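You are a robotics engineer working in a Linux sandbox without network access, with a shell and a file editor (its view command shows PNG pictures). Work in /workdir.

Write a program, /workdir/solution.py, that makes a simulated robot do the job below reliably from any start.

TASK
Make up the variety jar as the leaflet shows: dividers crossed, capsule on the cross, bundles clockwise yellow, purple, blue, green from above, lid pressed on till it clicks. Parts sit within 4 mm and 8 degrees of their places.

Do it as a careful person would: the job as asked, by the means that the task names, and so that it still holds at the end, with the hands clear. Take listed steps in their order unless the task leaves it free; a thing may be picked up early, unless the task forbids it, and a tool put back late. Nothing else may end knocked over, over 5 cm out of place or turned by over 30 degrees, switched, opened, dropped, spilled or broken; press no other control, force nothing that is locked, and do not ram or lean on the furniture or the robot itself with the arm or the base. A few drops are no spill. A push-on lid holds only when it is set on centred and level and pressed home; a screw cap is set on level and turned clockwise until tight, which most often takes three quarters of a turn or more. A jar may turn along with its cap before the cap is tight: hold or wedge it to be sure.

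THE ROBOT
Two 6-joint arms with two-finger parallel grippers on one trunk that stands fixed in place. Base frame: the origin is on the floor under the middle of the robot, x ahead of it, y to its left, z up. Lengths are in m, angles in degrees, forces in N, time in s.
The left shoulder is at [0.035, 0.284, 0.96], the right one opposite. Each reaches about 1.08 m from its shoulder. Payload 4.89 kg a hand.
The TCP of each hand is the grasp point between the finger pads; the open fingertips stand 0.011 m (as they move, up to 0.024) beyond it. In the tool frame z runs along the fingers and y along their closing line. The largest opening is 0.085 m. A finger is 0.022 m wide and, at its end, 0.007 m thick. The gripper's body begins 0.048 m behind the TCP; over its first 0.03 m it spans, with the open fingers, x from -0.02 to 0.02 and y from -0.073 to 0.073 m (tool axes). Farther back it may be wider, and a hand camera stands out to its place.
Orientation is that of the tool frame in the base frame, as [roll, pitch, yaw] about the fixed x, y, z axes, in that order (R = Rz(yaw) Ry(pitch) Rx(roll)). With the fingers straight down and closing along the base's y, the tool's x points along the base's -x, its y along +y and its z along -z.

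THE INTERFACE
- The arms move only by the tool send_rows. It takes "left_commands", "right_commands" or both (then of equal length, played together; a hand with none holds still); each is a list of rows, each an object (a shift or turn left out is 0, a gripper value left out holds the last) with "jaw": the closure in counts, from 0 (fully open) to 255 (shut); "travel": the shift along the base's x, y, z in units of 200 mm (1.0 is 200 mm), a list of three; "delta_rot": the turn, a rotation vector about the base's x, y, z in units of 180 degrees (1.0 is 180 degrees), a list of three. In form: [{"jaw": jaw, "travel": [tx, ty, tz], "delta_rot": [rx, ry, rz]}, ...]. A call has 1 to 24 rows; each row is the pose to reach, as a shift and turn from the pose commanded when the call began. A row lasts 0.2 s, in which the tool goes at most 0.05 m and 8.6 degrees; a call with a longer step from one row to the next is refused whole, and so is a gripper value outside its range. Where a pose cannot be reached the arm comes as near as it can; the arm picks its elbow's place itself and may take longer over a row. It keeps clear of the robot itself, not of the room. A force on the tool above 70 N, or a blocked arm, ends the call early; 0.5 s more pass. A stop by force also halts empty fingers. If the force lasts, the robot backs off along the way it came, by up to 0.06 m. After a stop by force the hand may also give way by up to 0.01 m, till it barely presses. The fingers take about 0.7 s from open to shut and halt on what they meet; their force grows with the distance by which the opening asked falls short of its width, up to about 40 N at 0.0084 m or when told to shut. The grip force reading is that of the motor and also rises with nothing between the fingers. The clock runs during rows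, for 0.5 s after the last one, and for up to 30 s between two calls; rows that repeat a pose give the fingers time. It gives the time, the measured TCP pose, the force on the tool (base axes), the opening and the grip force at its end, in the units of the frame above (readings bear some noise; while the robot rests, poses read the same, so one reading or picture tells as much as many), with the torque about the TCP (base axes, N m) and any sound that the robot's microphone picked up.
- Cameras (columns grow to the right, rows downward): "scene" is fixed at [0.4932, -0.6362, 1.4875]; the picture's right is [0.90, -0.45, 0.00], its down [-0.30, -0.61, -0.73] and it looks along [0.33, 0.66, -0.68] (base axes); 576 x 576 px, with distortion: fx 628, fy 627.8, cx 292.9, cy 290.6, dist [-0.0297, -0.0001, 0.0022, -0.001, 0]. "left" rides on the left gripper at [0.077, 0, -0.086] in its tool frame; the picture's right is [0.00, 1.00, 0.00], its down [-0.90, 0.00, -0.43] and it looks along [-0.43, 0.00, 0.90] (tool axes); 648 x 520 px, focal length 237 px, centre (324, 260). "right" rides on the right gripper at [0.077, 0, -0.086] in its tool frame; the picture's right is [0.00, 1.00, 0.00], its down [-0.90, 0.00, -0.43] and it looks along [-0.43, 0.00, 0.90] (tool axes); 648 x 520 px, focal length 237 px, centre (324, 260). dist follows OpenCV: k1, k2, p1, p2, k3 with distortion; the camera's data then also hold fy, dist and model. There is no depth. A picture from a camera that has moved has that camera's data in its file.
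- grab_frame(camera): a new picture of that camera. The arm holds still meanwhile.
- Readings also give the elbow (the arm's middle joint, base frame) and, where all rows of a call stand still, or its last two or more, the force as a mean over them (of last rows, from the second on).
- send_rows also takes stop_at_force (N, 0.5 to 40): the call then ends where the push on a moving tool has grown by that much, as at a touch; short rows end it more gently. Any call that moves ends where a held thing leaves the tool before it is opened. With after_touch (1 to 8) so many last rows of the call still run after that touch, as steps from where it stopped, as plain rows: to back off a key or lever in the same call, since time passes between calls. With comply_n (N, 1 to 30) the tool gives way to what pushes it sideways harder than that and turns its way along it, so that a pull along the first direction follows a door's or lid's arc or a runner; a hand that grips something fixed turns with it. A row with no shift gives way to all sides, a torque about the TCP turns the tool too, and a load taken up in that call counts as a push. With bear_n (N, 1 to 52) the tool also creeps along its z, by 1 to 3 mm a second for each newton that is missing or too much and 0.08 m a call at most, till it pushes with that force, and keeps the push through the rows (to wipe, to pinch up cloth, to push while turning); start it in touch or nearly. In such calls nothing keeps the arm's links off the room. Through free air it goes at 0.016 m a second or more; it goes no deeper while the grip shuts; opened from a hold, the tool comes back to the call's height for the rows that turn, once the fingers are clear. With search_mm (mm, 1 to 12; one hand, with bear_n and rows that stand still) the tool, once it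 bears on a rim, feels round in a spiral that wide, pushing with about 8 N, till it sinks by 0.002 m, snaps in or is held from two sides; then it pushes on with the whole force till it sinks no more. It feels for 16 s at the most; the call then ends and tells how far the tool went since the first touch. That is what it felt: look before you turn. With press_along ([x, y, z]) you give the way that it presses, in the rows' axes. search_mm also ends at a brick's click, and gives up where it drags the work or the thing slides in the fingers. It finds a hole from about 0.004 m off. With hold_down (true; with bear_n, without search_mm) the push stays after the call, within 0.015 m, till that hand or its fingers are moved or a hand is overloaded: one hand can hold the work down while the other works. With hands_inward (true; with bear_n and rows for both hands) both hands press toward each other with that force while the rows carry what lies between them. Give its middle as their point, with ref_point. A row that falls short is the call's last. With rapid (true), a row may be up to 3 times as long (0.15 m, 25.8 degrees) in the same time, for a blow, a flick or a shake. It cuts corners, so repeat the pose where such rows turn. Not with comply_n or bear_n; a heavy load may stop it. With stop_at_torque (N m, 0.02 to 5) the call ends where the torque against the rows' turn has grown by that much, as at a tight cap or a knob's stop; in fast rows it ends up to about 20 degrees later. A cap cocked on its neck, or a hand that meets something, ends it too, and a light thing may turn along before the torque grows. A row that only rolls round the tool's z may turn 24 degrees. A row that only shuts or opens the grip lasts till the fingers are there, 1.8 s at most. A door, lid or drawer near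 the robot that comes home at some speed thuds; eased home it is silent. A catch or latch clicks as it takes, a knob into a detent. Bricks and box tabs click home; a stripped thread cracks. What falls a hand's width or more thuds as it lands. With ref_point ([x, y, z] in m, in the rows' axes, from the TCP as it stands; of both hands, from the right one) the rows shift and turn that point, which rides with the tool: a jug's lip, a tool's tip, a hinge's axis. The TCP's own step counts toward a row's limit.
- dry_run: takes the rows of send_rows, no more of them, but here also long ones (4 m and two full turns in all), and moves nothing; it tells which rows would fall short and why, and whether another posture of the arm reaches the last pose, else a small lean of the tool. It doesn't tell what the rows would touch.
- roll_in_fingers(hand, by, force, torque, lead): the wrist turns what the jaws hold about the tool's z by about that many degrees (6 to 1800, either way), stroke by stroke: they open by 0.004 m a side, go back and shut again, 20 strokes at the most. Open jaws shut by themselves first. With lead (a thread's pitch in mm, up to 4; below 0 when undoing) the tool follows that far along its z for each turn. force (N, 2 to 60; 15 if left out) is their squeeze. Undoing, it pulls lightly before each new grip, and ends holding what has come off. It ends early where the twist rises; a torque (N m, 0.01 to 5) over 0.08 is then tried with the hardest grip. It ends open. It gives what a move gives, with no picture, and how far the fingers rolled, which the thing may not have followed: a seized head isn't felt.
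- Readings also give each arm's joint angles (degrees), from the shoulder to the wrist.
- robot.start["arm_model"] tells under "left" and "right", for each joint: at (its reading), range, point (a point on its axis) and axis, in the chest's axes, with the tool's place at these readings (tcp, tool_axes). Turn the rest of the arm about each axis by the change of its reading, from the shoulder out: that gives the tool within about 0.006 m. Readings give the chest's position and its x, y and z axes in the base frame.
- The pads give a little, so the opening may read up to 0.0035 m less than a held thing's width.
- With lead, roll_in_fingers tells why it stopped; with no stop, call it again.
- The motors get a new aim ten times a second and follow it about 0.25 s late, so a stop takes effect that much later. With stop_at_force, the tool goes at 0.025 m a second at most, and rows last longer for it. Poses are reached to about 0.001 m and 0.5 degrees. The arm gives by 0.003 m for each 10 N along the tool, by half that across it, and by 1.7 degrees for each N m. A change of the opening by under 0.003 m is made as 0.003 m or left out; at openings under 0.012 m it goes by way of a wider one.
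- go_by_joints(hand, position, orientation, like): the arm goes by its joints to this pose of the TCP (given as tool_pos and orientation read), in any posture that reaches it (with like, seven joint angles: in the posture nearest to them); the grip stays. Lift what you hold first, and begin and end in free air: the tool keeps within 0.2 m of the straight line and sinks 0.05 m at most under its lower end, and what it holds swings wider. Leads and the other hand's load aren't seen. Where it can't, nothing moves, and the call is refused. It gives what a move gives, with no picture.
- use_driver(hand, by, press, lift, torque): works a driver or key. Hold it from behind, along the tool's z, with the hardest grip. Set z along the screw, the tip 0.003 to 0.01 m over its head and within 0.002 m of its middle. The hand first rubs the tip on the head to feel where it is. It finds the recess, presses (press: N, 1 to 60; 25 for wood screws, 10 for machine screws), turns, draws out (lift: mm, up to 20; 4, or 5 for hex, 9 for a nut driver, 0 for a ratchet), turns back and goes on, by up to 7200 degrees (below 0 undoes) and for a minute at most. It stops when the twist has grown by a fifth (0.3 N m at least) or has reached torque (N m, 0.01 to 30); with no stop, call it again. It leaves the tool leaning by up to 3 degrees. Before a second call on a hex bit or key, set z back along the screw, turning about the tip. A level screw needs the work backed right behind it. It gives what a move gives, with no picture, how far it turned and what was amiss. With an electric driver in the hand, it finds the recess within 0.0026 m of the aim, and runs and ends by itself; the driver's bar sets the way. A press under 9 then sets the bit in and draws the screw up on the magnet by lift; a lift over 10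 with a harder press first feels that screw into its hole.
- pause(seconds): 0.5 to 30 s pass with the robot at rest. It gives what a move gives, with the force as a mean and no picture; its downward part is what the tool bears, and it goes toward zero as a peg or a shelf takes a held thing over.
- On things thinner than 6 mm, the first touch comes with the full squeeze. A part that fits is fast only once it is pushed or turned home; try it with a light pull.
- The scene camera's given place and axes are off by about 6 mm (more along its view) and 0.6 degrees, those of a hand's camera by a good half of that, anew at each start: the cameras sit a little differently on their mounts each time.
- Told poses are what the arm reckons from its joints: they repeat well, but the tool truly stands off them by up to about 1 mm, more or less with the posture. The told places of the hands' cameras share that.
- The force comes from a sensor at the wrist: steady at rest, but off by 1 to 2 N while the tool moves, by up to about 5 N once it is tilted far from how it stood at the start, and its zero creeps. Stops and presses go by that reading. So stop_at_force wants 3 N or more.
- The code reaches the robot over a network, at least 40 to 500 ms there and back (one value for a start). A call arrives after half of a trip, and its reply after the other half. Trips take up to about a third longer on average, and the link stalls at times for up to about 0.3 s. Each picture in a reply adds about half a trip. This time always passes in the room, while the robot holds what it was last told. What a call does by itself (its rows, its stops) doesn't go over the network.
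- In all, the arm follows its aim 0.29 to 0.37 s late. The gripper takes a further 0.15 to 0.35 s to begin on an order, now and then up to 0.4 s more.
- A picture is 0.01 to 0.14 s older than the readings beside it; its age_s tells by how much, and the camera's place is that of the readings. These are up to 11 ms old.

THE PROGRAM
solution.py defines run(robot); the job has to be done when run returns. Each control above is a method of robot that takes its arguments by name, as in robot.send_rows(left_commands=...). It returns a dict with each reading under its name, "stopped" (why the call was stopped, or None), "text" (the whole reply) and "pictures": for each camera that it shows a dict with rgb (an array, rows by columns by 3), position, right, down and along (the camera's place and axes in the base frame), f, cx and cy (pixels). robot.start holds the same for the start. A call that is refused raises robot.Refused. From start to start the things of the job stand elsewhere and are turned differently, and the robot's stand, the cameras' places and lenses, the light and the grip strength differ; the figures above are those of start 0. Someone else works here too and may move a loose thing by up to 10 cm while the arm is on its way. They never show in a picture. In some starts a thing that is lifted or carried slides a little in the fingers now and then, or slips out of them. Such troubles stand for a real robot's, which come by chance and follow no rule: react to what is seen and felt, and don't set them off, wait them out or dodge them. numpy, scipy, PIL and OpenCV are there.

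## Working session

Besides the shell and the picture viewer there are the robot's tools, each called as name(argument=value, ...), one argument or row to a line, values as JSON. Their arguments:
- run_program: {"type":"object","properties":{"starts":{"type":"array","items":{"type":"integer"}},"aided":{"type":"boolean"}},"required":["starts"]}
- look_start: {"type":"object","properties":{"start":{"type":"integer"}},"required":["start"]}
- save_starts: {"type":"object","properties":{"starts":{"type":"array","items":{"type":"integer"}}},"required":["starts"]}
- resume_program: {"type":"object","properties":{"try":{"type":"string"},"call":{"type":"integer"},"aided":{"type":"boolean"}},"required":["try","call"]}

Start 0 reads:
t: 0.0
left_tool_pos: [0.5249, 0.1965, 1.0981]
left_orientation: [180.0, 0.0, 180.0]
left_force: [0.0, 0.0, 0.0]
left_moment: [0.0, 0.0, 0.0]
left_finger_gap: 0.0852
left_grasp_force: 0.0
left_joint angles: [10.6, 1.2, 0.0, 95.4, 96.5, 90.0, 10.6]
left_elbow: [0.067, 0.4109, 1.385]
right_tool_pos: [0.5211, -0.2052, 1.0886]
right_orientation: [179.9, 0.0, -180.0]
right_force: [0.0, 0.0, 0.0]
right_moment: [0.0, 0.0, 0.0]
right_finger_gap: 0.0852
right_grasp_force: 0.1
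right_joint angles: [9.7, 0.3, 0.0, 97.6, 98.0, 89.9, 9.7]
right_elbow: [0.061, -0.4131, 1.385]
chest position: [-0.0001, -0.0001, 0.96]
chest axes: [[1.0, 0.0, 0.0], [0.0, 1.0, 0.0], [0.0, 0.0, 1.0]]
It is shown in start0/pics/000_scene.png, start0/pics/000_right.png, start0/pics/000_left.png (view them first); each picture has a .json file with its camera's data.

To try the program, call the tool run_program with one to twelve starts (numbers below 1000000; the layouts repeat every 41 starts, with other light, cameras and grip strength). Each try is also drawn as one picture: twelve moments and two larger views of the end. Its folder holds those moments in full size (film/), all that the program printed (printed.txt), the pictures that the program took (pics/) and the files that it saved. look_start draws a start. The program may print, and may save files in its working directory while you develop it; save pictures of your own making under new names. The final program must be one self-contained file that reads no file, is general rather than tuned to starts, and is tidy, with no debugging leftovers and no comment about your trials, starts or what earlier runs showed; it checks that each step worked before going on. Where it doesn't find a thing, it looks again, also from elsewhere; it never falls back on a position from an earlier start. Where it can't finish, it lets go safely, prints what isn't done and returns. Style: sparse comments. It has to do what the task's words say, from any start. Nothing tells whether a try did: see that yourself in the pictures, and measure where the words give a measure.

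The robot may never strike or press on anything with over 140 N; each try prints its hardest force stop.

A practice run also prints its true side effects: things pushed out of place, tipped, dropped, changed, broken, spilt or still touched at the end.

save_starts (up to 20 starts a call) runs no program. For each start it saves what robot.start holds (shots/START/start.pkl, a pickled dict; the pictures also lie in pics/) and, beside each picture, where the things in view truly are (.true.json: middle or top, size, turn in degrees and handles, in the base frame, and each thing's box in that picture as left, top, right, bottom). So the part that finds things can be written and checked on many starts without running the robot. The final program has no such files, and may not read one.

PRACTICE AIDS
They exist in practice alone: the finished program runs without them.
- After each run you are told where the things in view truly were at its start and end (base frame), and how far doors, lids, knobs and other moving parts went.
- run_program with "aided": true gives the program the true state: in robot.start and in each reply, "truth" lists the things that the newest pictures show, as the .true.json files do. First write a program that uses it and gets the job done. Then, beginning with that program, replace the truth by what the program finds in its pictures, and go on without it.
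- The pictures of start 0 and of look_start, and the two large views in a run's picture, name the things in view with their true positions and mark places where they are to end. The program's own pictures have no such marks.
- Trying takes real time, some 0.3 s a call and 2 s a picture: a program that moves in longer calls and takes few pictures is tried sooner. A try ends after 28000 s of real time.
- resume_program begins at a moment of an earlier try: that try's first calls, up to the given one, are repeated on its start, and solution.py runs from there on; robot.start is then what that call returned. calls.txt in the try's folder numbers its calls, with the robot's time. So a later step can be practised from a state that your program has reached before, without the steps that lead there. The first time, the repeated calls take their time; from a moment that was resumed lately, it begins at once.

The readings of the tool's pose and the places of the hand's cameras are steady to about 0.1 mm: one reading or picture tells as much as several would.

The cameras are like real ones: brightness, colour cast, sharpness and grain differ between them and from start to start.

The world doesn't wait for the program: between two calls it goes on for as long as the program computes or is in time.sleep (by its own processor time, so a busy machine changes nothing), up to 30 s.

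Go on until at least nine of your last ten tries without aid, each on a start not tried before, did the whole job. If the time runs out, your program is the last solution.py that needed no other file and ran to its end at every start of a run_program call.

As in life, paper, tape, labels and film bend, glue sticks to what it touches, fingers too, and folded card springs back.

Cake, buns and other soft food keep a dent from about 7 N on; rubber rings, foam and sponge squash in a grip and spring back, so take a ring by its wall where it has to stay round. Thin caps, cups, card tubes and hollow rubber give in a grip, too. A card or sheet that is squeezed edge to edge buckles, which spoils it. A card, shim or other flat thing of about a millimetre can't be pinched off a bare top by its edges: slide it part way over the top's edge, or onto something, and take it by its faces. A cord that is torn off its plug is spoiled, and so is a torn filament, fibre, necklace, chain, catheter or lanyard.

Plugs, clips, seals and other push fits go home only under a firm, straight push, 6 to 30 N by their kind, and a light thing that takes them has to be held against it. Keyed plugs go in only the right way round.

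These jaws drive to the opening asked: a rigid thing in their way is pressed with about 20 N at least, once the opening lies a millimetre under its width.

```bash
cd /workdir; ls -laR . | head -50; for f in start0/pics/*.json; do echo $f; cat $f; echo; done; nproc; python3 -c "import cv2, scipy, numpy, sys; print(cv2.__version__, scipy.__version__, numpy.__version__, sys.version)"
```

```text
.:
total 16
drwxr-xr-x  4 agent agent 4096 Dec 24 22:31 .
drwxr-xr-x 22 root  root  4096 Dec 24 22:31 ..
drwxr-xr-x  2 agent agent 4096 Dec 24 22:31 pics
drwxr-xr-x  3 agent agent 4096 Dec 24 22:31 start0

./pics:
total 8
drwxr-xr-x 2 agent agent 4096 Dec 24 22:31 .
drwxr-xr-x 4 agent agent 4096 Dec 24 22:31 ..

./start0:
total 12
drwxr-xr-x 3 agent agent 4096 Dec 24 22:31 .
drwxr-xr-x 4 agent agent 4096 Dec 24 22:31 ..
drwxr-xr-x 2 agent agent 4096 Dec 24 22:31 pics

./start0/pics:
total 1320
drwxr-xr-x 2 agent agent   4096 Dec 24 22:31 .
drwxr-xr-x 3 agent agent   4096 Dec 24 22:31 ..
-rw-r--r-- 1 agent agent    194 Jan  1  1970 000_left.json
-rw-r--r-- 1 agent agent 428195 Jan  1  1970 000_left.png
-rw-r--r-- 1 agent agent    194 Jan  1  1970 000_right.json
-rw-r--r-- 1 agent agent 419237 Jan  1  1970 000_right.png
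-rw-r--r-- 1 agent agent    277 Jan  1  1970 000_scene.json
-rw-r--r-- 1 agent agent 477479 Jan  1  1970 000_scene.png
start0/pics/000_left.json
{"position": [0.4481, 0.1964, 1.1841], "right": [0.0002, 1.0, 0.0017], "down": [0.9025, -0.001, 0.4307], "along": [0.4307, 0.0015, -0.9025], "f": 237.1, "cx": 324.0, "cy": 260.0, "age_s": 0.029}
start0/pics/000_right.json
{"position": [0.444, -0.2042, 1.1737], "right": [0.0008, 1.0, 0.0027], "down": [0.9023, -0.0018, 0.4313], "along": [0.4313, 0.002, -0.9023], "f": 237.1, "cx": 324.0, "cy": 260.0, "age_s": 0.017}
start0/pics/000_scene.json
{"position": [0.4932, -0.6362, 1.4875], "right": [0.8952, -0.4456, 0.0], "down": [-0.3025, -0.6078, -0.7342], "along": [0.3271, 0.6573, -0.6789], "f": 628.0, "cx": 292.9, "cy": 290.6, "fy": 627.8, "dist": [-0.0297, -0.0001, 0.0022, -0.001, 0], "model": "radial", "age_s": 0.03}
2
4.12.0 1.16.1 2.3.5 3.13.15 (main, Aug  5 2026, 12:25:43) [GCC 15.3.0]
```

View /workdir/start0/pics/000_scene.png

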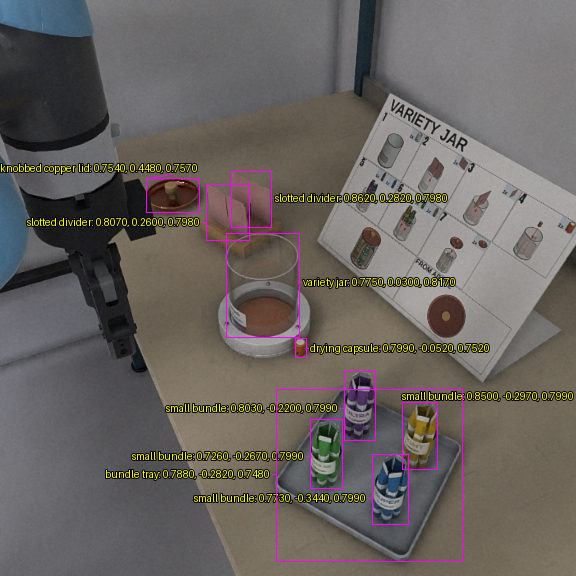

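View /workdir/start0/pics/000_right.png

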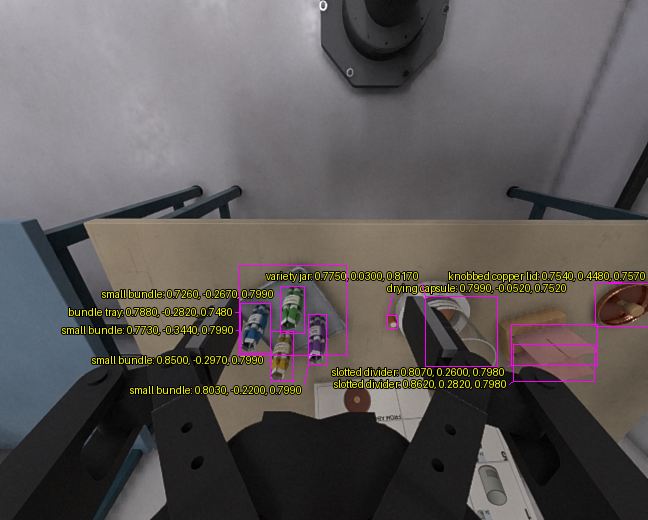

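View /workdir/start0/pics/000_left.png

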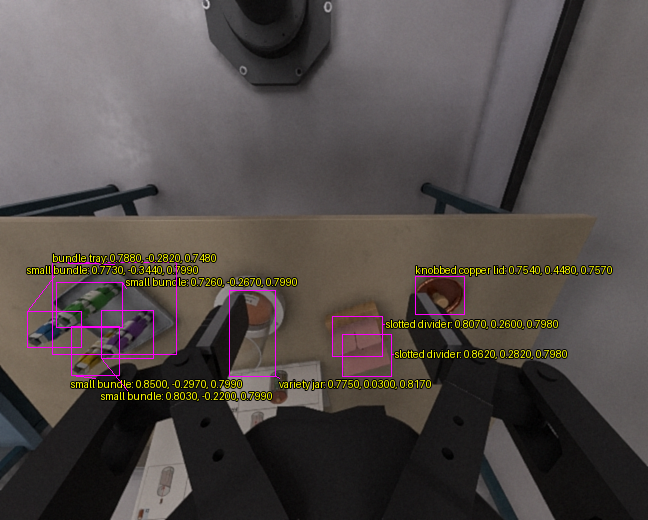

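save_starts(
  starts=[0,1,2,3,4,5,6,7,8,9,10,11,12,13,14,15,16,17,18,19],
)

```text
shots/0: start.pkl, pics/000_scene.true.json, pics/000_right.true.json, pics/000_left.true.json
shots/1: start.pkl, pics/000_scene.true.json, pics/000_right.true.json, pics/000_left.true.json
shots/2: start.pkl, pics/000_scene.true.json, pics/000_right.true.json, pics/000_left.true.json
shots/3: start.pkl, pics/000_scene.true.json, pics/000_right.true.json, pics/000_left.true.json
shots/4: start.pkl, pics/000_scene.true.json, pics/000_right.true.json, pics/000_left.true.json
shots/5: start.pkl, pics/000_scene.true.json, pics/000_right.true.json, pics/000_left.true.json
shots/6: start.pkl, pics/000_scene.true.json, pics/000_right.true.json, pics/000_left.true.json
shots/7: start.pkl, pics/000_scene.true.json, pics/000_right.true.json, pics/000_left.true.json
shots/8: start.pkl, pics/000_scene.true.json, pics/000_right.true.json, pics/000_left.true.json
shots/9: start.pkl, pics/000_scene.true.json, pics/000_right.true.json, pics/000_left.true.json
shots/10: start.pkl, pics/000_scene.true.json, pics/000_right.true.json, pics/000_left.true.json
shots/11: start.pkl, pics/000_scene.true.json, pics/000_right.true.json, pics/000_left.true.json
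shots/12: start.pkl, pics/000_scene.true.json, pics/000_right.true.json, pics/000_left.true.json
shots/13: start.pkl, pics/000_scene.true.json, pics/000_right.true.json, pics/000_left.true.json
shots/14: start.pkl, pics/000_scene.true.json, pics/000_right.true.json, pics/000_left.true.json
shots/15: start.pkl, pics/000_scene.true.json, pics/000_right.true.json, pics/000_left.true.json
shots/16: start.pkl, pics/000_scene.true.json, pics/000_right.true.json, pics/000_left.true.json
shots/17: start.pkl, pics/000_scene.true.json, pics/000_right.true.json, pics/000_left.true.json
shots/18: start.pkl, pics/000_scene.true.json, pics/000_right.true.json, pics/000_left.true.json
shots/19: start.pkl, pics/000_scene.true.json, pics/000_right.true.json, pics/000_left.true.json
```

look_start(
  start=1,
)

```text
t: 0.0
left_tool_pos: [0.5291, 0.1844, 1.0756]
left_orientation: [-180.0, 0.0, 180.0]
left_force: [0.0, 0.0, 0.0]
left_moment: [0.0, 0.0, 0.0]
left_finger_gap: 0.0851
left_grasp_force: 0.1
left_joint angles: [11.9, 2.9, 0.0, 96.9, 99.8, 90.0, 11.9]
left_elbow: [0.08, 0.409, 1.3839]
right_tool_pos: [0.6701, -0.2989, 1.0494]
right_orientation: [180.0, 0.0, -180.0]
right_force: [0.0, 0.0, 0.0]
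right_moment: [0.0, 0.0, 0.0]
right_finger_gap: 0.0851
right_grasp_force: 0.1
right_joint angles: [-1.2, 16.8, 0.0, 84.3, 101.1, 90.0, -1.2]
right_elbow: [0.183, -0.4161, 1.3669]
chest position: [0.0001, -0.0, 0.96]
chest axes: [[1.0, 0.0, 0.0], [0.0, 1.0, 0.0], [0.0, 0.0, 1.0]]
pictures: runs/002_start1/pics/000_scene.png, runs/002_start1/pics/000_right.png, runs/002_start1/pics/000_left.png
```

```bash
cd /workdir; ls shots/0 shots/0/pics; cat shots/0/pics/000_scene.true.json; echo; python3 -c "
import pickle
d=pickle.load(open('shots/0/start.pkl','rb'))
for k,v in d.items():
    if k=='pictures':
        for c,p in v.items(): print(c,{a:(b if a!='rgb' else b.shape) for a,b in p.items()})
    else: print(k,':',v)
"
```

```text
shots/0:
pics
start.pkl

shots/0/pics:
000_left.json
000_left.png
000_left.true.json
000_right.json
000_right.png
000_right.true.json
000_scene.json
000_scene.png
000_scene.true.json
{"time_s": 0.0, "things": [{"name": "slotted divider", "centre": [0.807, 0.26, 0.798], "size": [0.101, 0.002, 0.101], "yaw": -68.0, "tilt": 2, "foot_top_z": [0.748, 0.849], "box": [206, 184, 249, 240]}, {"name": "slotted divider", "centre": [0.862, 0.282, 0.798], "size": [0.101, 0.002, 0.101], "yaw": -68.0, "tilt": 178, "foot_top_z": [0.748, 0.849], "box": [231, 171, 271, 227]}, {"name": "drying capsule", "centre": [0.799, -0.052, 0.752], "size": [0.018, 0.018, 0.024], "yaw": 126.0, "tilt": 0, "foot_top_z": [0.74, 0.764], "box": [295, 338, 306, 357]}, {"name": "small bundle", "centre": [0.85, -0.297, 0.799], "size": [0.038, 0.038, 0.11], "yaw": -73.0, "tilt": 0, "foot_top_z": [0.744, 0.854], "box": [402, 402, 437, 469]}, {"name": "small bundle", "centre": [0.726, -0.267, 0.799], "size": [0.038, 0.038, 0.11], "yaw": -61.0, "tilt": 0, "foot_top_z": [0.744, 0.854], "box":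 [310, 419, 342, 488]}, {"name": "small bundle", "centre": [0.773, -0.344, 0.799], "size": [0.038, 0.038, 0.11], "yaw": -49.0, "tilt": 0, "foot_top_z": [0.744, 0.854], "box": [372, 454, 408, 524]}, {"name": "small bundle", "centre": [0.803, -0.22, 0.799], "size": [0.038, 0.038, 0.11], "yaw": -37.0, "tilt": 0, "foot_top_z": [0.744, 0.854], "box": [344, 371, 375, 440]}, {"name": "knobbed copper lid", "centre": [0.754, 0.448, 0.757], "size": [0.111, 0.111, 0.034], "yaw": 8.0, "tilt": 0, "foot_top_z": [0.74, 0.774], "box": [146, 178, 199, 212]}, {"name": "variety jar", "centre": [0.775, 0.03, 0.817], "size": [0.109, 0.109, 0.142], "yaw": -90.0, "tilt": 0, "foot_top_z": [0.746, 0.888], "box": [226, 233, 299, 337]}, {"name": "bundle tray", "centre": [0.788, -0.282, 0.748], "size": [0.19, 0.19, 0.016], "yaw": -58.0, "tilt": 0, "foot_top_z": [0.74, 0.756], "box": [276, 389, 462, 561]}]}
stopped : None
text : t: 0.0
left_tool_pos: [0.5249, 0.1965, 1.0981]
left_orientation: [180.0, 0.0, 180.0]
left_force: [0.0, 0.0, 0.0]
left_moment: [0.0, 0.0, 0.0]
left_finger_gap: 0.0852
left_grasp_force: 0.0
left_joint angles: [10.6, 1.2, 0.0, 95.4, 96.5, 90.0, 10.6]
left_elbow: [0.067, 0.4109, 1.385]
right_tool_pos: [0.5211, -0.2052, 1.0886]
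right_orientation: [179.9, 0.0, -180.0]
right_force: [0.0, 0.0, 0.0]
right_moment: [0.0, 0.0, 0.0]
right_finger_gap: 0.0852
right_grasp_force: 0.1
right_joint angles: [9.7, 0.3, 0.0, 97.6, 98.0, 89.9, 9.7]
right_elbow: [0.061, -0.4131, 1.385]
chest position: [-0.0001, -0.0001, 0.96]
chest axes: [[1.0, 0.0, 0.0], [0.0, 1.0, 0.0], [0.0, 0.0, 1.0]]
t : 0.0
left_tool_pos : [0.5249, 0.1965, 1.0981]
left_orientation : [180.0, 0.0, 180.0]
left_force : [0.0, 0.0, 0.0]
left_moment : [0.0, 0.0, 0.0]
left_finger_gap : 0.0852
left_grasp_force : 0.0
left_joint angles : [10.6, 1.2, 0.0, 95.4, 96.5, 90.0, 10.6]
left_elbow : [0.067, 0.4109, 1.385]
right_tool_pos : [0.5211, -0.2052, 1.0886]
right_orientation : [179.9, 0.0, -180.0]
right_force : [0.0, 0.0, 0.0]
right_moment : [0.0, 0.0, 0.0]
right_finger_gap : 0.0852
right_grasp_force : 0.1
right_joint angles : [9.7, 0.3, 0.0, 97.6, 98.0, 89.9, 9.7]
right_elbow : [0.061, -0.4131, 1.385]
chest position : [-0.0001, -0.0001, 0.96]
chest axes : [[1.0, 0.0, 0.0], [0.0, 1.0, 0.0], [0.0, 0.0, 1.0]]
scene {'position': array([ 0.4932, -0.6362,  1.4875]), 'right': array([ 0.8952, -0.4456,  0.    ]), 'down': array([-0.3025, -0.6078, -0.7342]), 'along': array([ 0.3271,  0.6573, -0.6789]), 'f': 628.0, 'cx': 292.9, 'cy': 290.6, 'fy': 627.8, 'dist': array([-0.0297, -0.0001,  0.0022, -0.001 ,  0.    ]), 'model': 'radial', 'age_s': 0.03, 'rgb': (576, 576, 3)}
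right {'position': array([ 0.444 , -0.2042,  1.1737]), 'right': array([8.0e-04, 1.0e+00, 2.7e-03]), 'down': array([ 0.9023, -0.0018,  0.4313]), 'along': array([ 0.4313,  0.002 , -0.9023]), 'f': 237.1, 'cx': 324.0, 'cy': 260.0, 'age_s': 0.017, 'rgb': (520, 648, 3)}
left {'position': array([0.4481, 0.1964, 1.1841]), 'right': array([2.0e-04, 1.0e+00, 1.7e-03]), 'down': array([ 0.9025, -0.001 ,  0.4307]), 'along': array([ 0.4307,  0.0015, -0.9025]), 'f': 237.1, 'cx': 324.0, 'cy': 260.0, 'age_s': 0.029, 'rgb': (520, 648, 3)}
arm_model : {'left': {'at': [10.63, 1.19, 0.0, 95.38, 96.53, 90.01, 10.63], 'range': [[-170.0, 170.0], [-95.0, 112.0], [0.0, 0.0], [2.0, 164.0], [-66.0, 273.0], [-170.0, 170.0], [-175.0, 175.0]], 'point': [[0.06, 0.42, 0.0], [0.0346, 0.2844, 0.0], [0.0346, 0.2844, 0.0], [0.0674, 0.4115, 0.4249], [0.4502, 0.3397, 0.38], [0.4267, 0.2148, 0.38], [0.525, 0.1964, 0.28]], 'axis': [[0.0, 0.0, -1.0], [0.1844, 0.9828, 0.0], [0.0, 0.0, 0.0], [0.1844, 0.9828, 0.0], [-0.1844, -0.9828, 0.0], [0.9828, -0.1844, -0.0007], [0.0007, -0.0003, 1.0]], 'slides': [False, False, False, False, False, False, False], 'tcp': [0.5249, 0.1965, 0.1379], 'tool_axes': [[-1.0, 0.0, 0.0007], [0.0, 1.0, 0.0003], [-0.0007, 0.0003, -1.0]]}, 'right': {'at': [9.68, 0.34, 0.0, 97.65, 98.0, 89.94, 9.7], 'range': [[-170.0, 170.0], [-95.0, 112.0], [0.0, 0.0], [2.0, 164.0], [-66.0, 273.0], [-170.0, 170.0], [-175.0, 175.0]], 'point': [[0.06, -0.42, 0.0], [0.0368, -0.284, 0.0], [0.0368, -0.284, 0.0], [0.0613, -0.4127, 0.425], [0.444, -0.3474, 0.3705], [0.4226, -0.2222, 0.3705], [0.5212, -0.2053, 0.2705]], 'axis': [[0.0, 0.0, 1.0], [-0.1681, 0.9858, 0.0], [0.0, 0.0, 0.0], [-0.1681, 0.9858, 0.0], [0.1681, -0.9858, 0.0], [-0.9858, -0.1681, -0.0003], [0.0001, 0.0011, -1.0]], 'slides': [False, False, False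, False, False, False, False], 'tcp': [0.5212, -0.2052, 0.1285], 'tool_axes': [[-1.0, 0.0004, -0.0001], [0.0004, 1.0, 0.0011], [0.0001, 0.0011, -1.0]]}}
```

View /workdir/runs/002_start1/pics/000_scene.png

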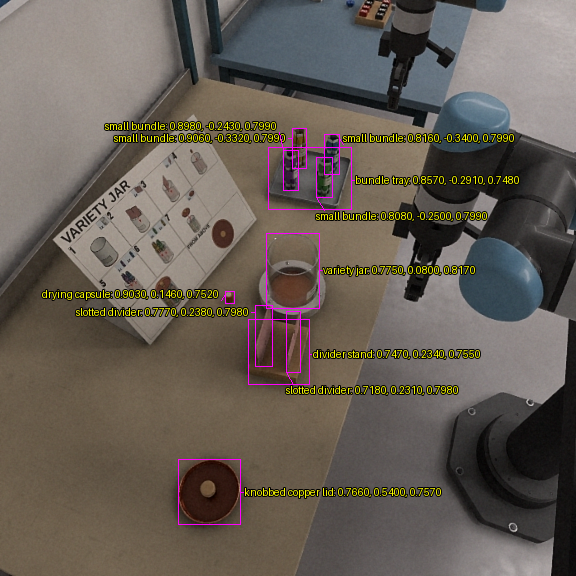

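```bash
cd /workdir; mkdir -p v; python3 -c "
import cv2,numpy as np,json
for b in range(2):
    ims=[cv2.imread(f'shots/{i}/pics/000_scene.png') for i in range(b*9,b*9+9)]
    cv2.imwrite(f'v/m{b}.png',np.vstack([np.hstack(ims[r*3:r*3+3]) for r in range(3)]))
im=cv2.imread('shots/0/pics/000_scene.png')
cv2.imwrite('v/leaf.png',cv2.resize(im[80:390,310:576],None,fx=4,fy=4,interpolation=cv2.INTER_CUBIC))
for i in range(20):
    th={}
    for c in ['scene','left','right']:
        for t in json.load(open(f'shots/{i}/pics/000_{c}.true.json'))['things']:
            th[(t['name'],tuple(t['centre']))]=t
    print(i, json.load(open(f'shots/{i}/pics/000_scene.json'))['position'])
    for k,t in sorted(th.items()): print('   ',t['name'],t['centre'],t['size'],t['yaw'],t['tilt'],t['foot_top_z'])
" | head -150
```

```text
0 [0.4932, -0.6362, 1.4875]
    bundle tray [0.788, -0.282, 0.748] [0.19, 0.19, 0.016] -58.0 0 [0.74, 0.756]
    drying capsule [0.799, -0.052, 0.752] [0.018, 0.018, 0.024] 126.0 0 [0.74, 0.764]
    knobbed copper lid [0.754, 0.448, 0.757] [0.111, 0.111, 0.034] 8.0 0 [0.74, 0.774]
    slotted divider [0.807, 0.26, 0.798] [0.101, 0.002, 0.101] -68.0 2 [0.748, 0.849]
    slotted divider [0.862, 0.282, 0.798] [0.101, 0.002, 0.101] -68.0 178 [0.748, 0.849]
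    small bundle [0.726, -0.267, 0.799] [0.038, 0.038, 0.11] -61.0 0 [0.744, 0.854]
    small bundle [0.773, -0.344, 0.799] [0.038, 0.038, 0.11] -49.0 0 [0.744, 0.854]
    small bundle [0.803, -0.22, 0.799] [0.038, 0.038, 0.11] -37.0 0 [0.744, 0.854]
    small bundle [0.85, -0.297, 0.799] [0.038, 0.038, 0.11] -73.0 0 [0.744, 0.854]
    variety jar [0.775, 0.03, 0.817] [0.109, 0.109, 0.142] -90.0 0 [0.746, 0.888]
1 [0.5542, 0.6894, 1.7046]
    bundle tray [0.857, -0.291, 0.748] [0.19, 0.19, 0.016] -85.0 0 [0.74, 0.756]
    divider stand [0.747, 0.234, 0.755] [0.12, 0.1, 0.03] -83.0 0 [0.74, 0.77]
    drying capsule [0.903, 0.146, 0.752] [0.018, 0.018, 0.024] 129.0 0 [0.74, 0.764]
    knobbed copper lid [0.766, 0.54, 0.757] [0.111, 0.111, 0.034] -173.0 0 [0.74, 0.774]
    slotted divider [0.718, 0.231, 0.798] [0.101, 0.002, 0.101] -83.0 2 [0.748, 0.849]
    slotted divider [0.777, 0.238, 0.798] [0.101, 0.002, 0.101] -83.0 178 [0.748, 0.849]
    small bundle [0.808, -0.25, 0.799] [0.038, 0.038, 0.11] -88.0 0 [0.744, 0.854]
    small bundle [0.816, -0.34, 0.799] [0.038, 0.038, 0.11] -76.0 0 [0.744, 0.854]
    small bundle [0.898, -0.243, 0.799] [0.038, 0.038, 0.11] -64.0 0 [0.744, 0.854]
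    small bundle [0.906, -0.332, 0.799] [0.038, 0.038, 0.11] -100.0 0 [0.744, 0.854]
    variety jar [0.775, 0.08, 0.817] [0.109, 0.109, 0.142] -90.0 0 [0.746, 0.888]
2 [0.7941, -0.6159, 1.5162]
    bundle tray [0.778, -0.201, 0.748] [0.19, 0.19, 0.016] -64.0 0 [0.74, 0.756]
    drying capsule [0.907, 0.021, 0.752] [0.018, 0.018, 0.024] 67.0 0 [0.74, 0.764]
    knobbed copper lid [0.686, 0.18, 0.757] [0.111, 0.111, 0.034] 73.0 0 [0.74, 0.774]
    slotted divider [0.825, 0.289, 0.798] [0.101, 0.002, 0.101] -114.0 2 [0.748, 0.849]
    slotted divider [0.88, 0.265, 0.798] [0.101, 0.002, 0.101] -114.0 178 [0.748, 0.849]
    small bundle [0.718, -0.181, 0.799] [0.038, 0.038, 0.11] -67.0 0 [0.744, 0.854]
    small bundle [0.758, -0.262, 0.799] [0.038, 0.038, 0.11] -55.0 0 [0.744, 0.854]
    small bundle [0.798, -0.141, 0.799] [0.038, 0.038, 0.11] -43.0 0 [0.744, 0.854]
    small bundle [0.838, -0.222, 0.799] [0.038, 0.038, 0.11] -79.0 0 [0.744, 0.854]
    variety jar [0.775, 0.03, 0.817] [0.109, 0.109, 0.142] -90.0 0 [0.746, 0.888]
3 [0.7084, -0.7475, 1.4898]
    divider stand [0.716, 0.332, 0.755] [0.12, 0.1, 0.03] -120.0 0 [0.74, 0.77]
    drying capsule [0.922, -0.037, 0.752] [0.018, 0.018, 0.024] -6.0 0 [0.74, 0.764]
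    knobbed copper lid [0.914, 0.413, 0.757] [0.111, 0.111, 0.034] 89.0 0 [0.74, 0.774]
    slotted divider [0.69, 0.347, 0.798] [0.101, 0.002, 0.101] -120.0 2 [0.748, 0.849]
    slotted divider [0.742, 0.317, 0.798] [0.101, 0.002, 0.101] -120.0 178 [0.748, 0.849]
    small bundle [0.828, -0.273, 0.799] [0.038, 0.038, 0.11] -83.0 0 [0.744, 0.854]
    small bundle [0.843, -0.362, 0.799] [0.038, 0.038, 0.11] -71.0 0 [0.744, 0.854]
    small bundle [0.917, -0.258, 0.799] [0.038, 0.038, 0.11] -59.0 0 [0.744, 0.854]
    small bundle [0.932, -0.347, 0.799] [0.038, 0.038, 0.11] -95.0 0 [0.744, 0.854]
    variety jar [0.775, 0.03, 0.817] [0.109, 0.109, 0.142] -90.0 0 [0.746, 0.888]
4 [0.1908, -0.0462, 2.2114]
    drying capsule [0.676, -0.069, 0.752] [0.018, 0.018, 0.024] 3.0 0 [0.74, 0.764]
    knobbed copper lid [0.864, 0.528, 0.757] [0.111, 0.111, 0.034] 128.0 0 [0.74, 0.774]
    slotted divider [0.794, 0.17, 0.798] [0.101, 0.002, 0.101] -72.0 2 [0.748, 0.849]
    slotted divider [0.851, 0.189, 0.798] [0.101, 0.002, 0.101] -72.0 178 [0.748, 0.849]
    small bundle [0.859, -0.341, 0.799] [0.038, 0.038, 0.11] -88.0 0 [0.744, 0.854]
    small bundle [0.871, -0.252, 0.799] [0.038, 0.038, 0.11] -100.0 0 [0.744, 0.854]
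    small bundle [0.949, -0.352, 0.799] [0.038, 0.038, 0.11] -112.0 0 [0.744, 0.854]
    small bundle [0.96, -0.263, 0.799] [0.038, 0.038, 0.11] -76.0 0 [0.744, 0.854]
    variety jar [0.775, 0.03, 0.817] [0.109, 0.109, 0.142] -90.0 0 [0.746, 0.888]
5 [0.4936, 0.2947, 1.9008]
    bundle tray [0.762, -0.365, 0.748] [0.19, 0.19, 0.016] -89.0 0 [0.74, 0.756]
    divider stand [0.726, 0.287, 0.755] [0.12, 0.1, 0.03] -86.0 0 [0.74, 0.77]
    drying capsule [0.724, 0.158, 0.752] [0.018, 0.018, 0.024] 40.0 0 [0.74, 0.764]
    knobbed copper lid [0.705, 0.542, 0.757] [0.111, 0.111, 0.034] 148.0 0 [0.74, 0.774]
    slotted divider [0.696, 0.285, 0.798] [0.101, 0.002, 0.101] -86.0 2 [0.748, 0.849]
    slotted divider [0.756, 0.289, 0.798] [0.101, 0.002, 0.101] -86.0 178 [0.748, 0.849]
    small bundle [0.716, -0.321, 0.799] [0.038, 0.038, 0.11] -92.0 0 [0.744, 0.854]
    small bundle [0.718, -0.411, 0.799] [0.038, 0.038, 0.11] -80.0 0 [0.744, 0.854]
    small bundle [0.806, -0.319, 0.799] [0.038, 0.038, 0.11] -68.0 0 [0.744, 0.854]
    small bundle [0.808, -0.409, 0.799] [0.038, 0.038, 0.11] -104.0 0 [0.744, 0.854]
    variety jar [0.775, 0.03, 0.817] [0.109, 0.109, 0.142] -90.0 0 [0.746, 0.888]
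6 [0.7055, -0.4892, 1.5641]
    bundle tray [0.789, -0.159, 0.748] [0.19, 0.19, 0.016] -125.0 0 [0.74, 0.756]
    divider stand [0.709, 0.402, 0.755] [0.12, 0.1, 0.03] -77.0 0 [0.74, 0.77]
    drying capsule [0.856, 0.176, 0.752] [0.018, 0.018, 0.024] -79.0 0 [0.74, 0.764]
    knobbed copper lid [0.707, 0.574, 0.757] [0.111, 0.111, 0.034] 168.0 0 [0.74, 0.774]
    slotted divider [0.68, 0.395, 0.798] [0.101, 0.002, 0.101] -77.0 2 [0.748, 0.849]
    slotted divider [0.738, 0.409, 0.798] [0.101, 0.002, 0.101] -77.0 178 [0.748, 0.849]
    small bundle [0.726, -0.17, 0.799] [0.038, 0.038, 0.11] -116.0 0 [0.744, 0.854]
    small bundle [0.778, -0.096, 0.799] [0.038, 0.038, 0.11] -128.0 0 [0.744, 0.854]
    small bundle [0.8, -0.221, 0.799] [0.038, 0.038, 0.11] -140.0 0 [0.744, 0.854]
    small bundle [0.851, -0.147, 0.799] [0.038, 0.038, 0.11] -104.0 0 [0.744, 0.854]
    variety jar [0.775, 0.13, 0.817] [0.109, 0.109, 0.142] -90.0 0 [0.746, 0.888]
7 [0.4203, 0.055, 1.8717]
    bundle tray [0.744, -0.287, 0.748] [0.19, 0.19, 0.016] -122.0 0 [0.74, 0.756]
    divider stand [0.674, 0.196, 0.755] [0.12, 0.1, 0.03] -81.0 0 [0.74, 0.77]
    drying capsule [0.822, 0.018, 0.752] [0.018, 0.018, 0.024] 58.0 0 [0.74, 0.764]
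    knobbed copper lid [0.936, 0.346, 0.757] [0.111, 0.111, 0.034] 93.0 0 [0.74, 0.774]
    slotted divider [0.644, 0.191, 0.798] [0.101, 0.002, 0.101] -81.0 2 [0.748, 0.849]
    slotted divider [0.703, 0.201, 0.798] [0.101, 0.002, 0.101] -81.0 178 [0.748, 0.849]
    small bundle [0.682, -0.301, 0.799] [0.038, 0.038, 0.11] -113.0 0 [0.744, 0.854]
    small bundle [0.73, -0.225, 0.799] [0.038, 0.038, 0.11] -125.0 0 [0.744, 0.854]
    small bundle [0.758, -0.349, 0.799] [0.038, 0.038, 0.11] -137.0 0 [0.744, 0.854]
    small bundle [0.806, -0.273, 0.799] [0.038, 0.038, 0.11] -101.0 0 [0.744, 0.854]
    variety jar [0.775, -0.07, 0.817] [0.109, 0.109, 0.142] -90.0 0 [0.746, 0.888]
8 [0.4041, 0.6842, 1.4546]
    bundle tray [0.701, -0.23, 0.748] [0.19, 0.19, 0.016] -83.0 0 [0.74, 0.756]
    divider stand [0.804, 0.304, 0.755] [0.12, 0.1, 0.03] -88.0 0 [0.74, 0.77]
    drying capsule [0.702, -0.038, 0.752] [0.018, 0.018, 0.024] -155.0 0 [0.74, 0.764]
    knobbed copper lid [0.668, 0.331, 0.757] [0.111, 0.111, 0.034] 90.0 0 [0.74, 0.774]
    slotted divider [0.774, 0.302, 0.798] [0.101, 0.002, 0.101] -88.0 2 [0.748, 0.849]
    slotted divider [0.834, 0.305, 0.798] [0.101, 0.002, 0.101] -88.0 178 [0.748, 0.849]
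    small bundle [0.651, -0.191, 0.799] [0.038, 0.038, 0.11] -86.0 0 [0.744, 0.854]
    small bundle [0.661, -0.28, 0.799] [0.038, 0.038, 0.11] -74.0 0 [0.744, 0.854]
    small bundle [0.74, -0.18, 0.799] [0.038, 0.038, 0.11] -62.0 0 [0.744, 0.854]
    small bundle [0.75, -0.27, 0.799] [0.038, 0.038, 0.11] -98.0 0 [0.744, 0.854]
    variety jar [0.775, 0.08, 0.817] [0.109, 0.109, 0.142] -90.0 0 [0.746, 0.888]
9 [0.5139, -0.4933, 1.7517]
    bundle tray [0.899, -0.372, 0.748] [0.19, 0.19, 0.016] -82.0 0 [0.74, 0.756]
    divider stand [0.934, 0.159, 0.755] [0.12, 0.1, 0.03] -79.0 0 [0.74, 0.77]
    drying capsule [0.819, 0.252, 0.752] [0.018, 0.018, 0.024] 138.0 0 [0.74, 0.764]
    knobbed copper lid [0.967, 0.442, 0.757] [0.111, 0.111, 0.034] -169.0 0 [0.74, 0.774]
    slotted divider [0.905, 0.154, 0.798] [0.101, 0.002, 0.101] -79.0 2 [0.748, 0.849]
    slotted divider [0.964, 0.165, 0.798] [0.101, 0.002, 0.101] -79.0 178 [0.748, 0.849]
    small bundle [0.849, -0.334, 0.799] [0.038, 0.038, 0.11] -85.0 0 [0.744, 0.854]
    small bundle [0.861, -0.423, 0.799] [0.038, 0.038, 0.11] -73.0 0 [0.744, 0.854]
    small bundle [0.938, -0.321, 0.799] [0.038, 0.038, 0.11] -61.0 0 [0.744, 0.854]
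    small bundle [0.95, -0.41, 0.799] [0.038, 0.038, 0.11] -97.0 0 [0.744, 0.854]
    variety jar [0.875, -0.02, 0.817] [0.109, 0.109, 0.142] -90.0 0 [0.746, 0.888]
10 [0.3925, 0.7629, 1.4641]
    bundle tray [0.746, -0.181, 0.748] [0.19, 0.19, 0.016] -69.0 0 [0.74, 0.756]
    divider stand [0.869, 0.23, 0.755] [0.12, 0.1, 0.03] -88.0 0 [0.74, 0.77]
    drying capsule [0.669, 0.161, 0.752] [0.018, 0.018, 0.024] -50.0 0 [0.74, 0.764]
    knobbed copper lid [0.695, 0.426, 0.757] [0.111, 0.111, 0.034] -132.0 0 [0.74, 0.774]
    slotted divider [0.839, 0.229, 0.798] [0.101, 0.002, 0.101] -88.0 2 [0.748, 0.849]
    slotted divider [0.899, 0.231, 0.798] [0.101, 0.002, 0.101] -88.0 178 [0.748, 0.849]
    small bundle [0.687, -0.155, 0.799] [0.038, 0.038, 0.11] -72.0 0 [0.744, 0.854]
    small bundle [0.72, -0.239, 0.799] [0.038, 0.038, 0.11] -60.0 0 [0.744, 0.854]
    small bundle [0.771, -0.123, 0.799] [0.038, 0.038, 0.11] -48.0 0 [0.744, 0.854]
    small bundle [0.804, -0.206, 0.799] [0.038, 0.038, 0.11] -84.0 0 [0.744, 0.854]
    variety jar [0.775, 0.08, 0.817] [0.109, 0.109, 0.142] -90.0 0 [0.746, 0.888]
11 [0.5985, -0.7593, 1.9103]
    bundle tray [0.725, -0.264, 0.748] [0.19, 0.19, 0.016] -86.0 0 [0.74, 0.756]
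    drying capsule [0.88, -0.022, 0.752] [0.018, 0.018, 0.024] 135.0 0 [0.74, 0.764]
    knobbed copper lid [0.761, 0.369, 0.757] [0.111, 0.111, 0.034] 121.0 0 [0.74, 0.774]
    slotted divider [0.812, 0.202, 0.798] [0.101, 0.002, 0.101] -78.0 2 [0.748, 0.849]
    slotted divider [0.87, 0.214, 0.798] [0.101, 0.002, 0.101] -78.0 178 [0.748, 0.849]
    small bundle [0.677, -0.222, 0.799] [0.038, 0.038, 0.11] -89.0 0 [0.744, 0.854]
    small bundle [0.683, -0.312, 0.799] [0.038, 0.038, 0.11] -77.0 0 [0.744, 0.854]
    small bundle [0.767, -0.216, 0.799] [0.038, 0.038, 0.11] -65.0 0 [0.744, 0.854]
    small bundle [0.773, -0.306, 0.799] [0.038, 0.038, 0.11] -101.0 0 [0.744, 0.854]
12 [0.1361, 0.7525, 1.4799]
    bundle tray [0.884, -0.3, 0.748] [0.19, 0.19, 0.016] -87.0 0 [0.74, 0.756]
    drying capsule [0.625, -0.041, 0.752] [0.018, 0.018, 0.024] 65.0 0 [0.74, 0.764]
    knobbed copper lid [0.871, 0.468, 0.757] [0.111, 0.111, 0.034] 141.0 0 [0.74, 0.774]
    slotted divider [0.8, 0.306, 0.798] [0.101, 0.002, 0.101] -109.0 2 [0.748, 0.849]
    slotted divider [0.857, 0.287, 0.798] [0.101, 0.002, 0.101] -109.0 178 [0.748, 0.849]
    small bundle [0.837, -0.257, 0.799] [0.038, 0.038, 0.11] -90.0 0 [0.744, 0.854]
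    small bundle [0.841, -0.347, 0.799] [0.038, 0.038, 0.11] -78.0 0 [0.744, 0.854]
    small bundle [0.927, -0.252, 0.799] [0.038, 0.038, 0.11] -66.0 0 [0.744, 0.854]
    small bundle [0.931, -0.342, 0.799] [0.038, 0.038, 0.11] -102.0 0 [0.744, 0.854]
    variety jar [0.775, 0.03, 0.817] [0.109, 0.109, 0.142] -90.0 0 [0.746, 0.888]
13 [0.397, -0.6435, 1.6723]
    bundle tray [0.781, -0.412, 0.748] [0.19, 0.19, 0.016] -84.0 0 [0.74, 0.756]
```

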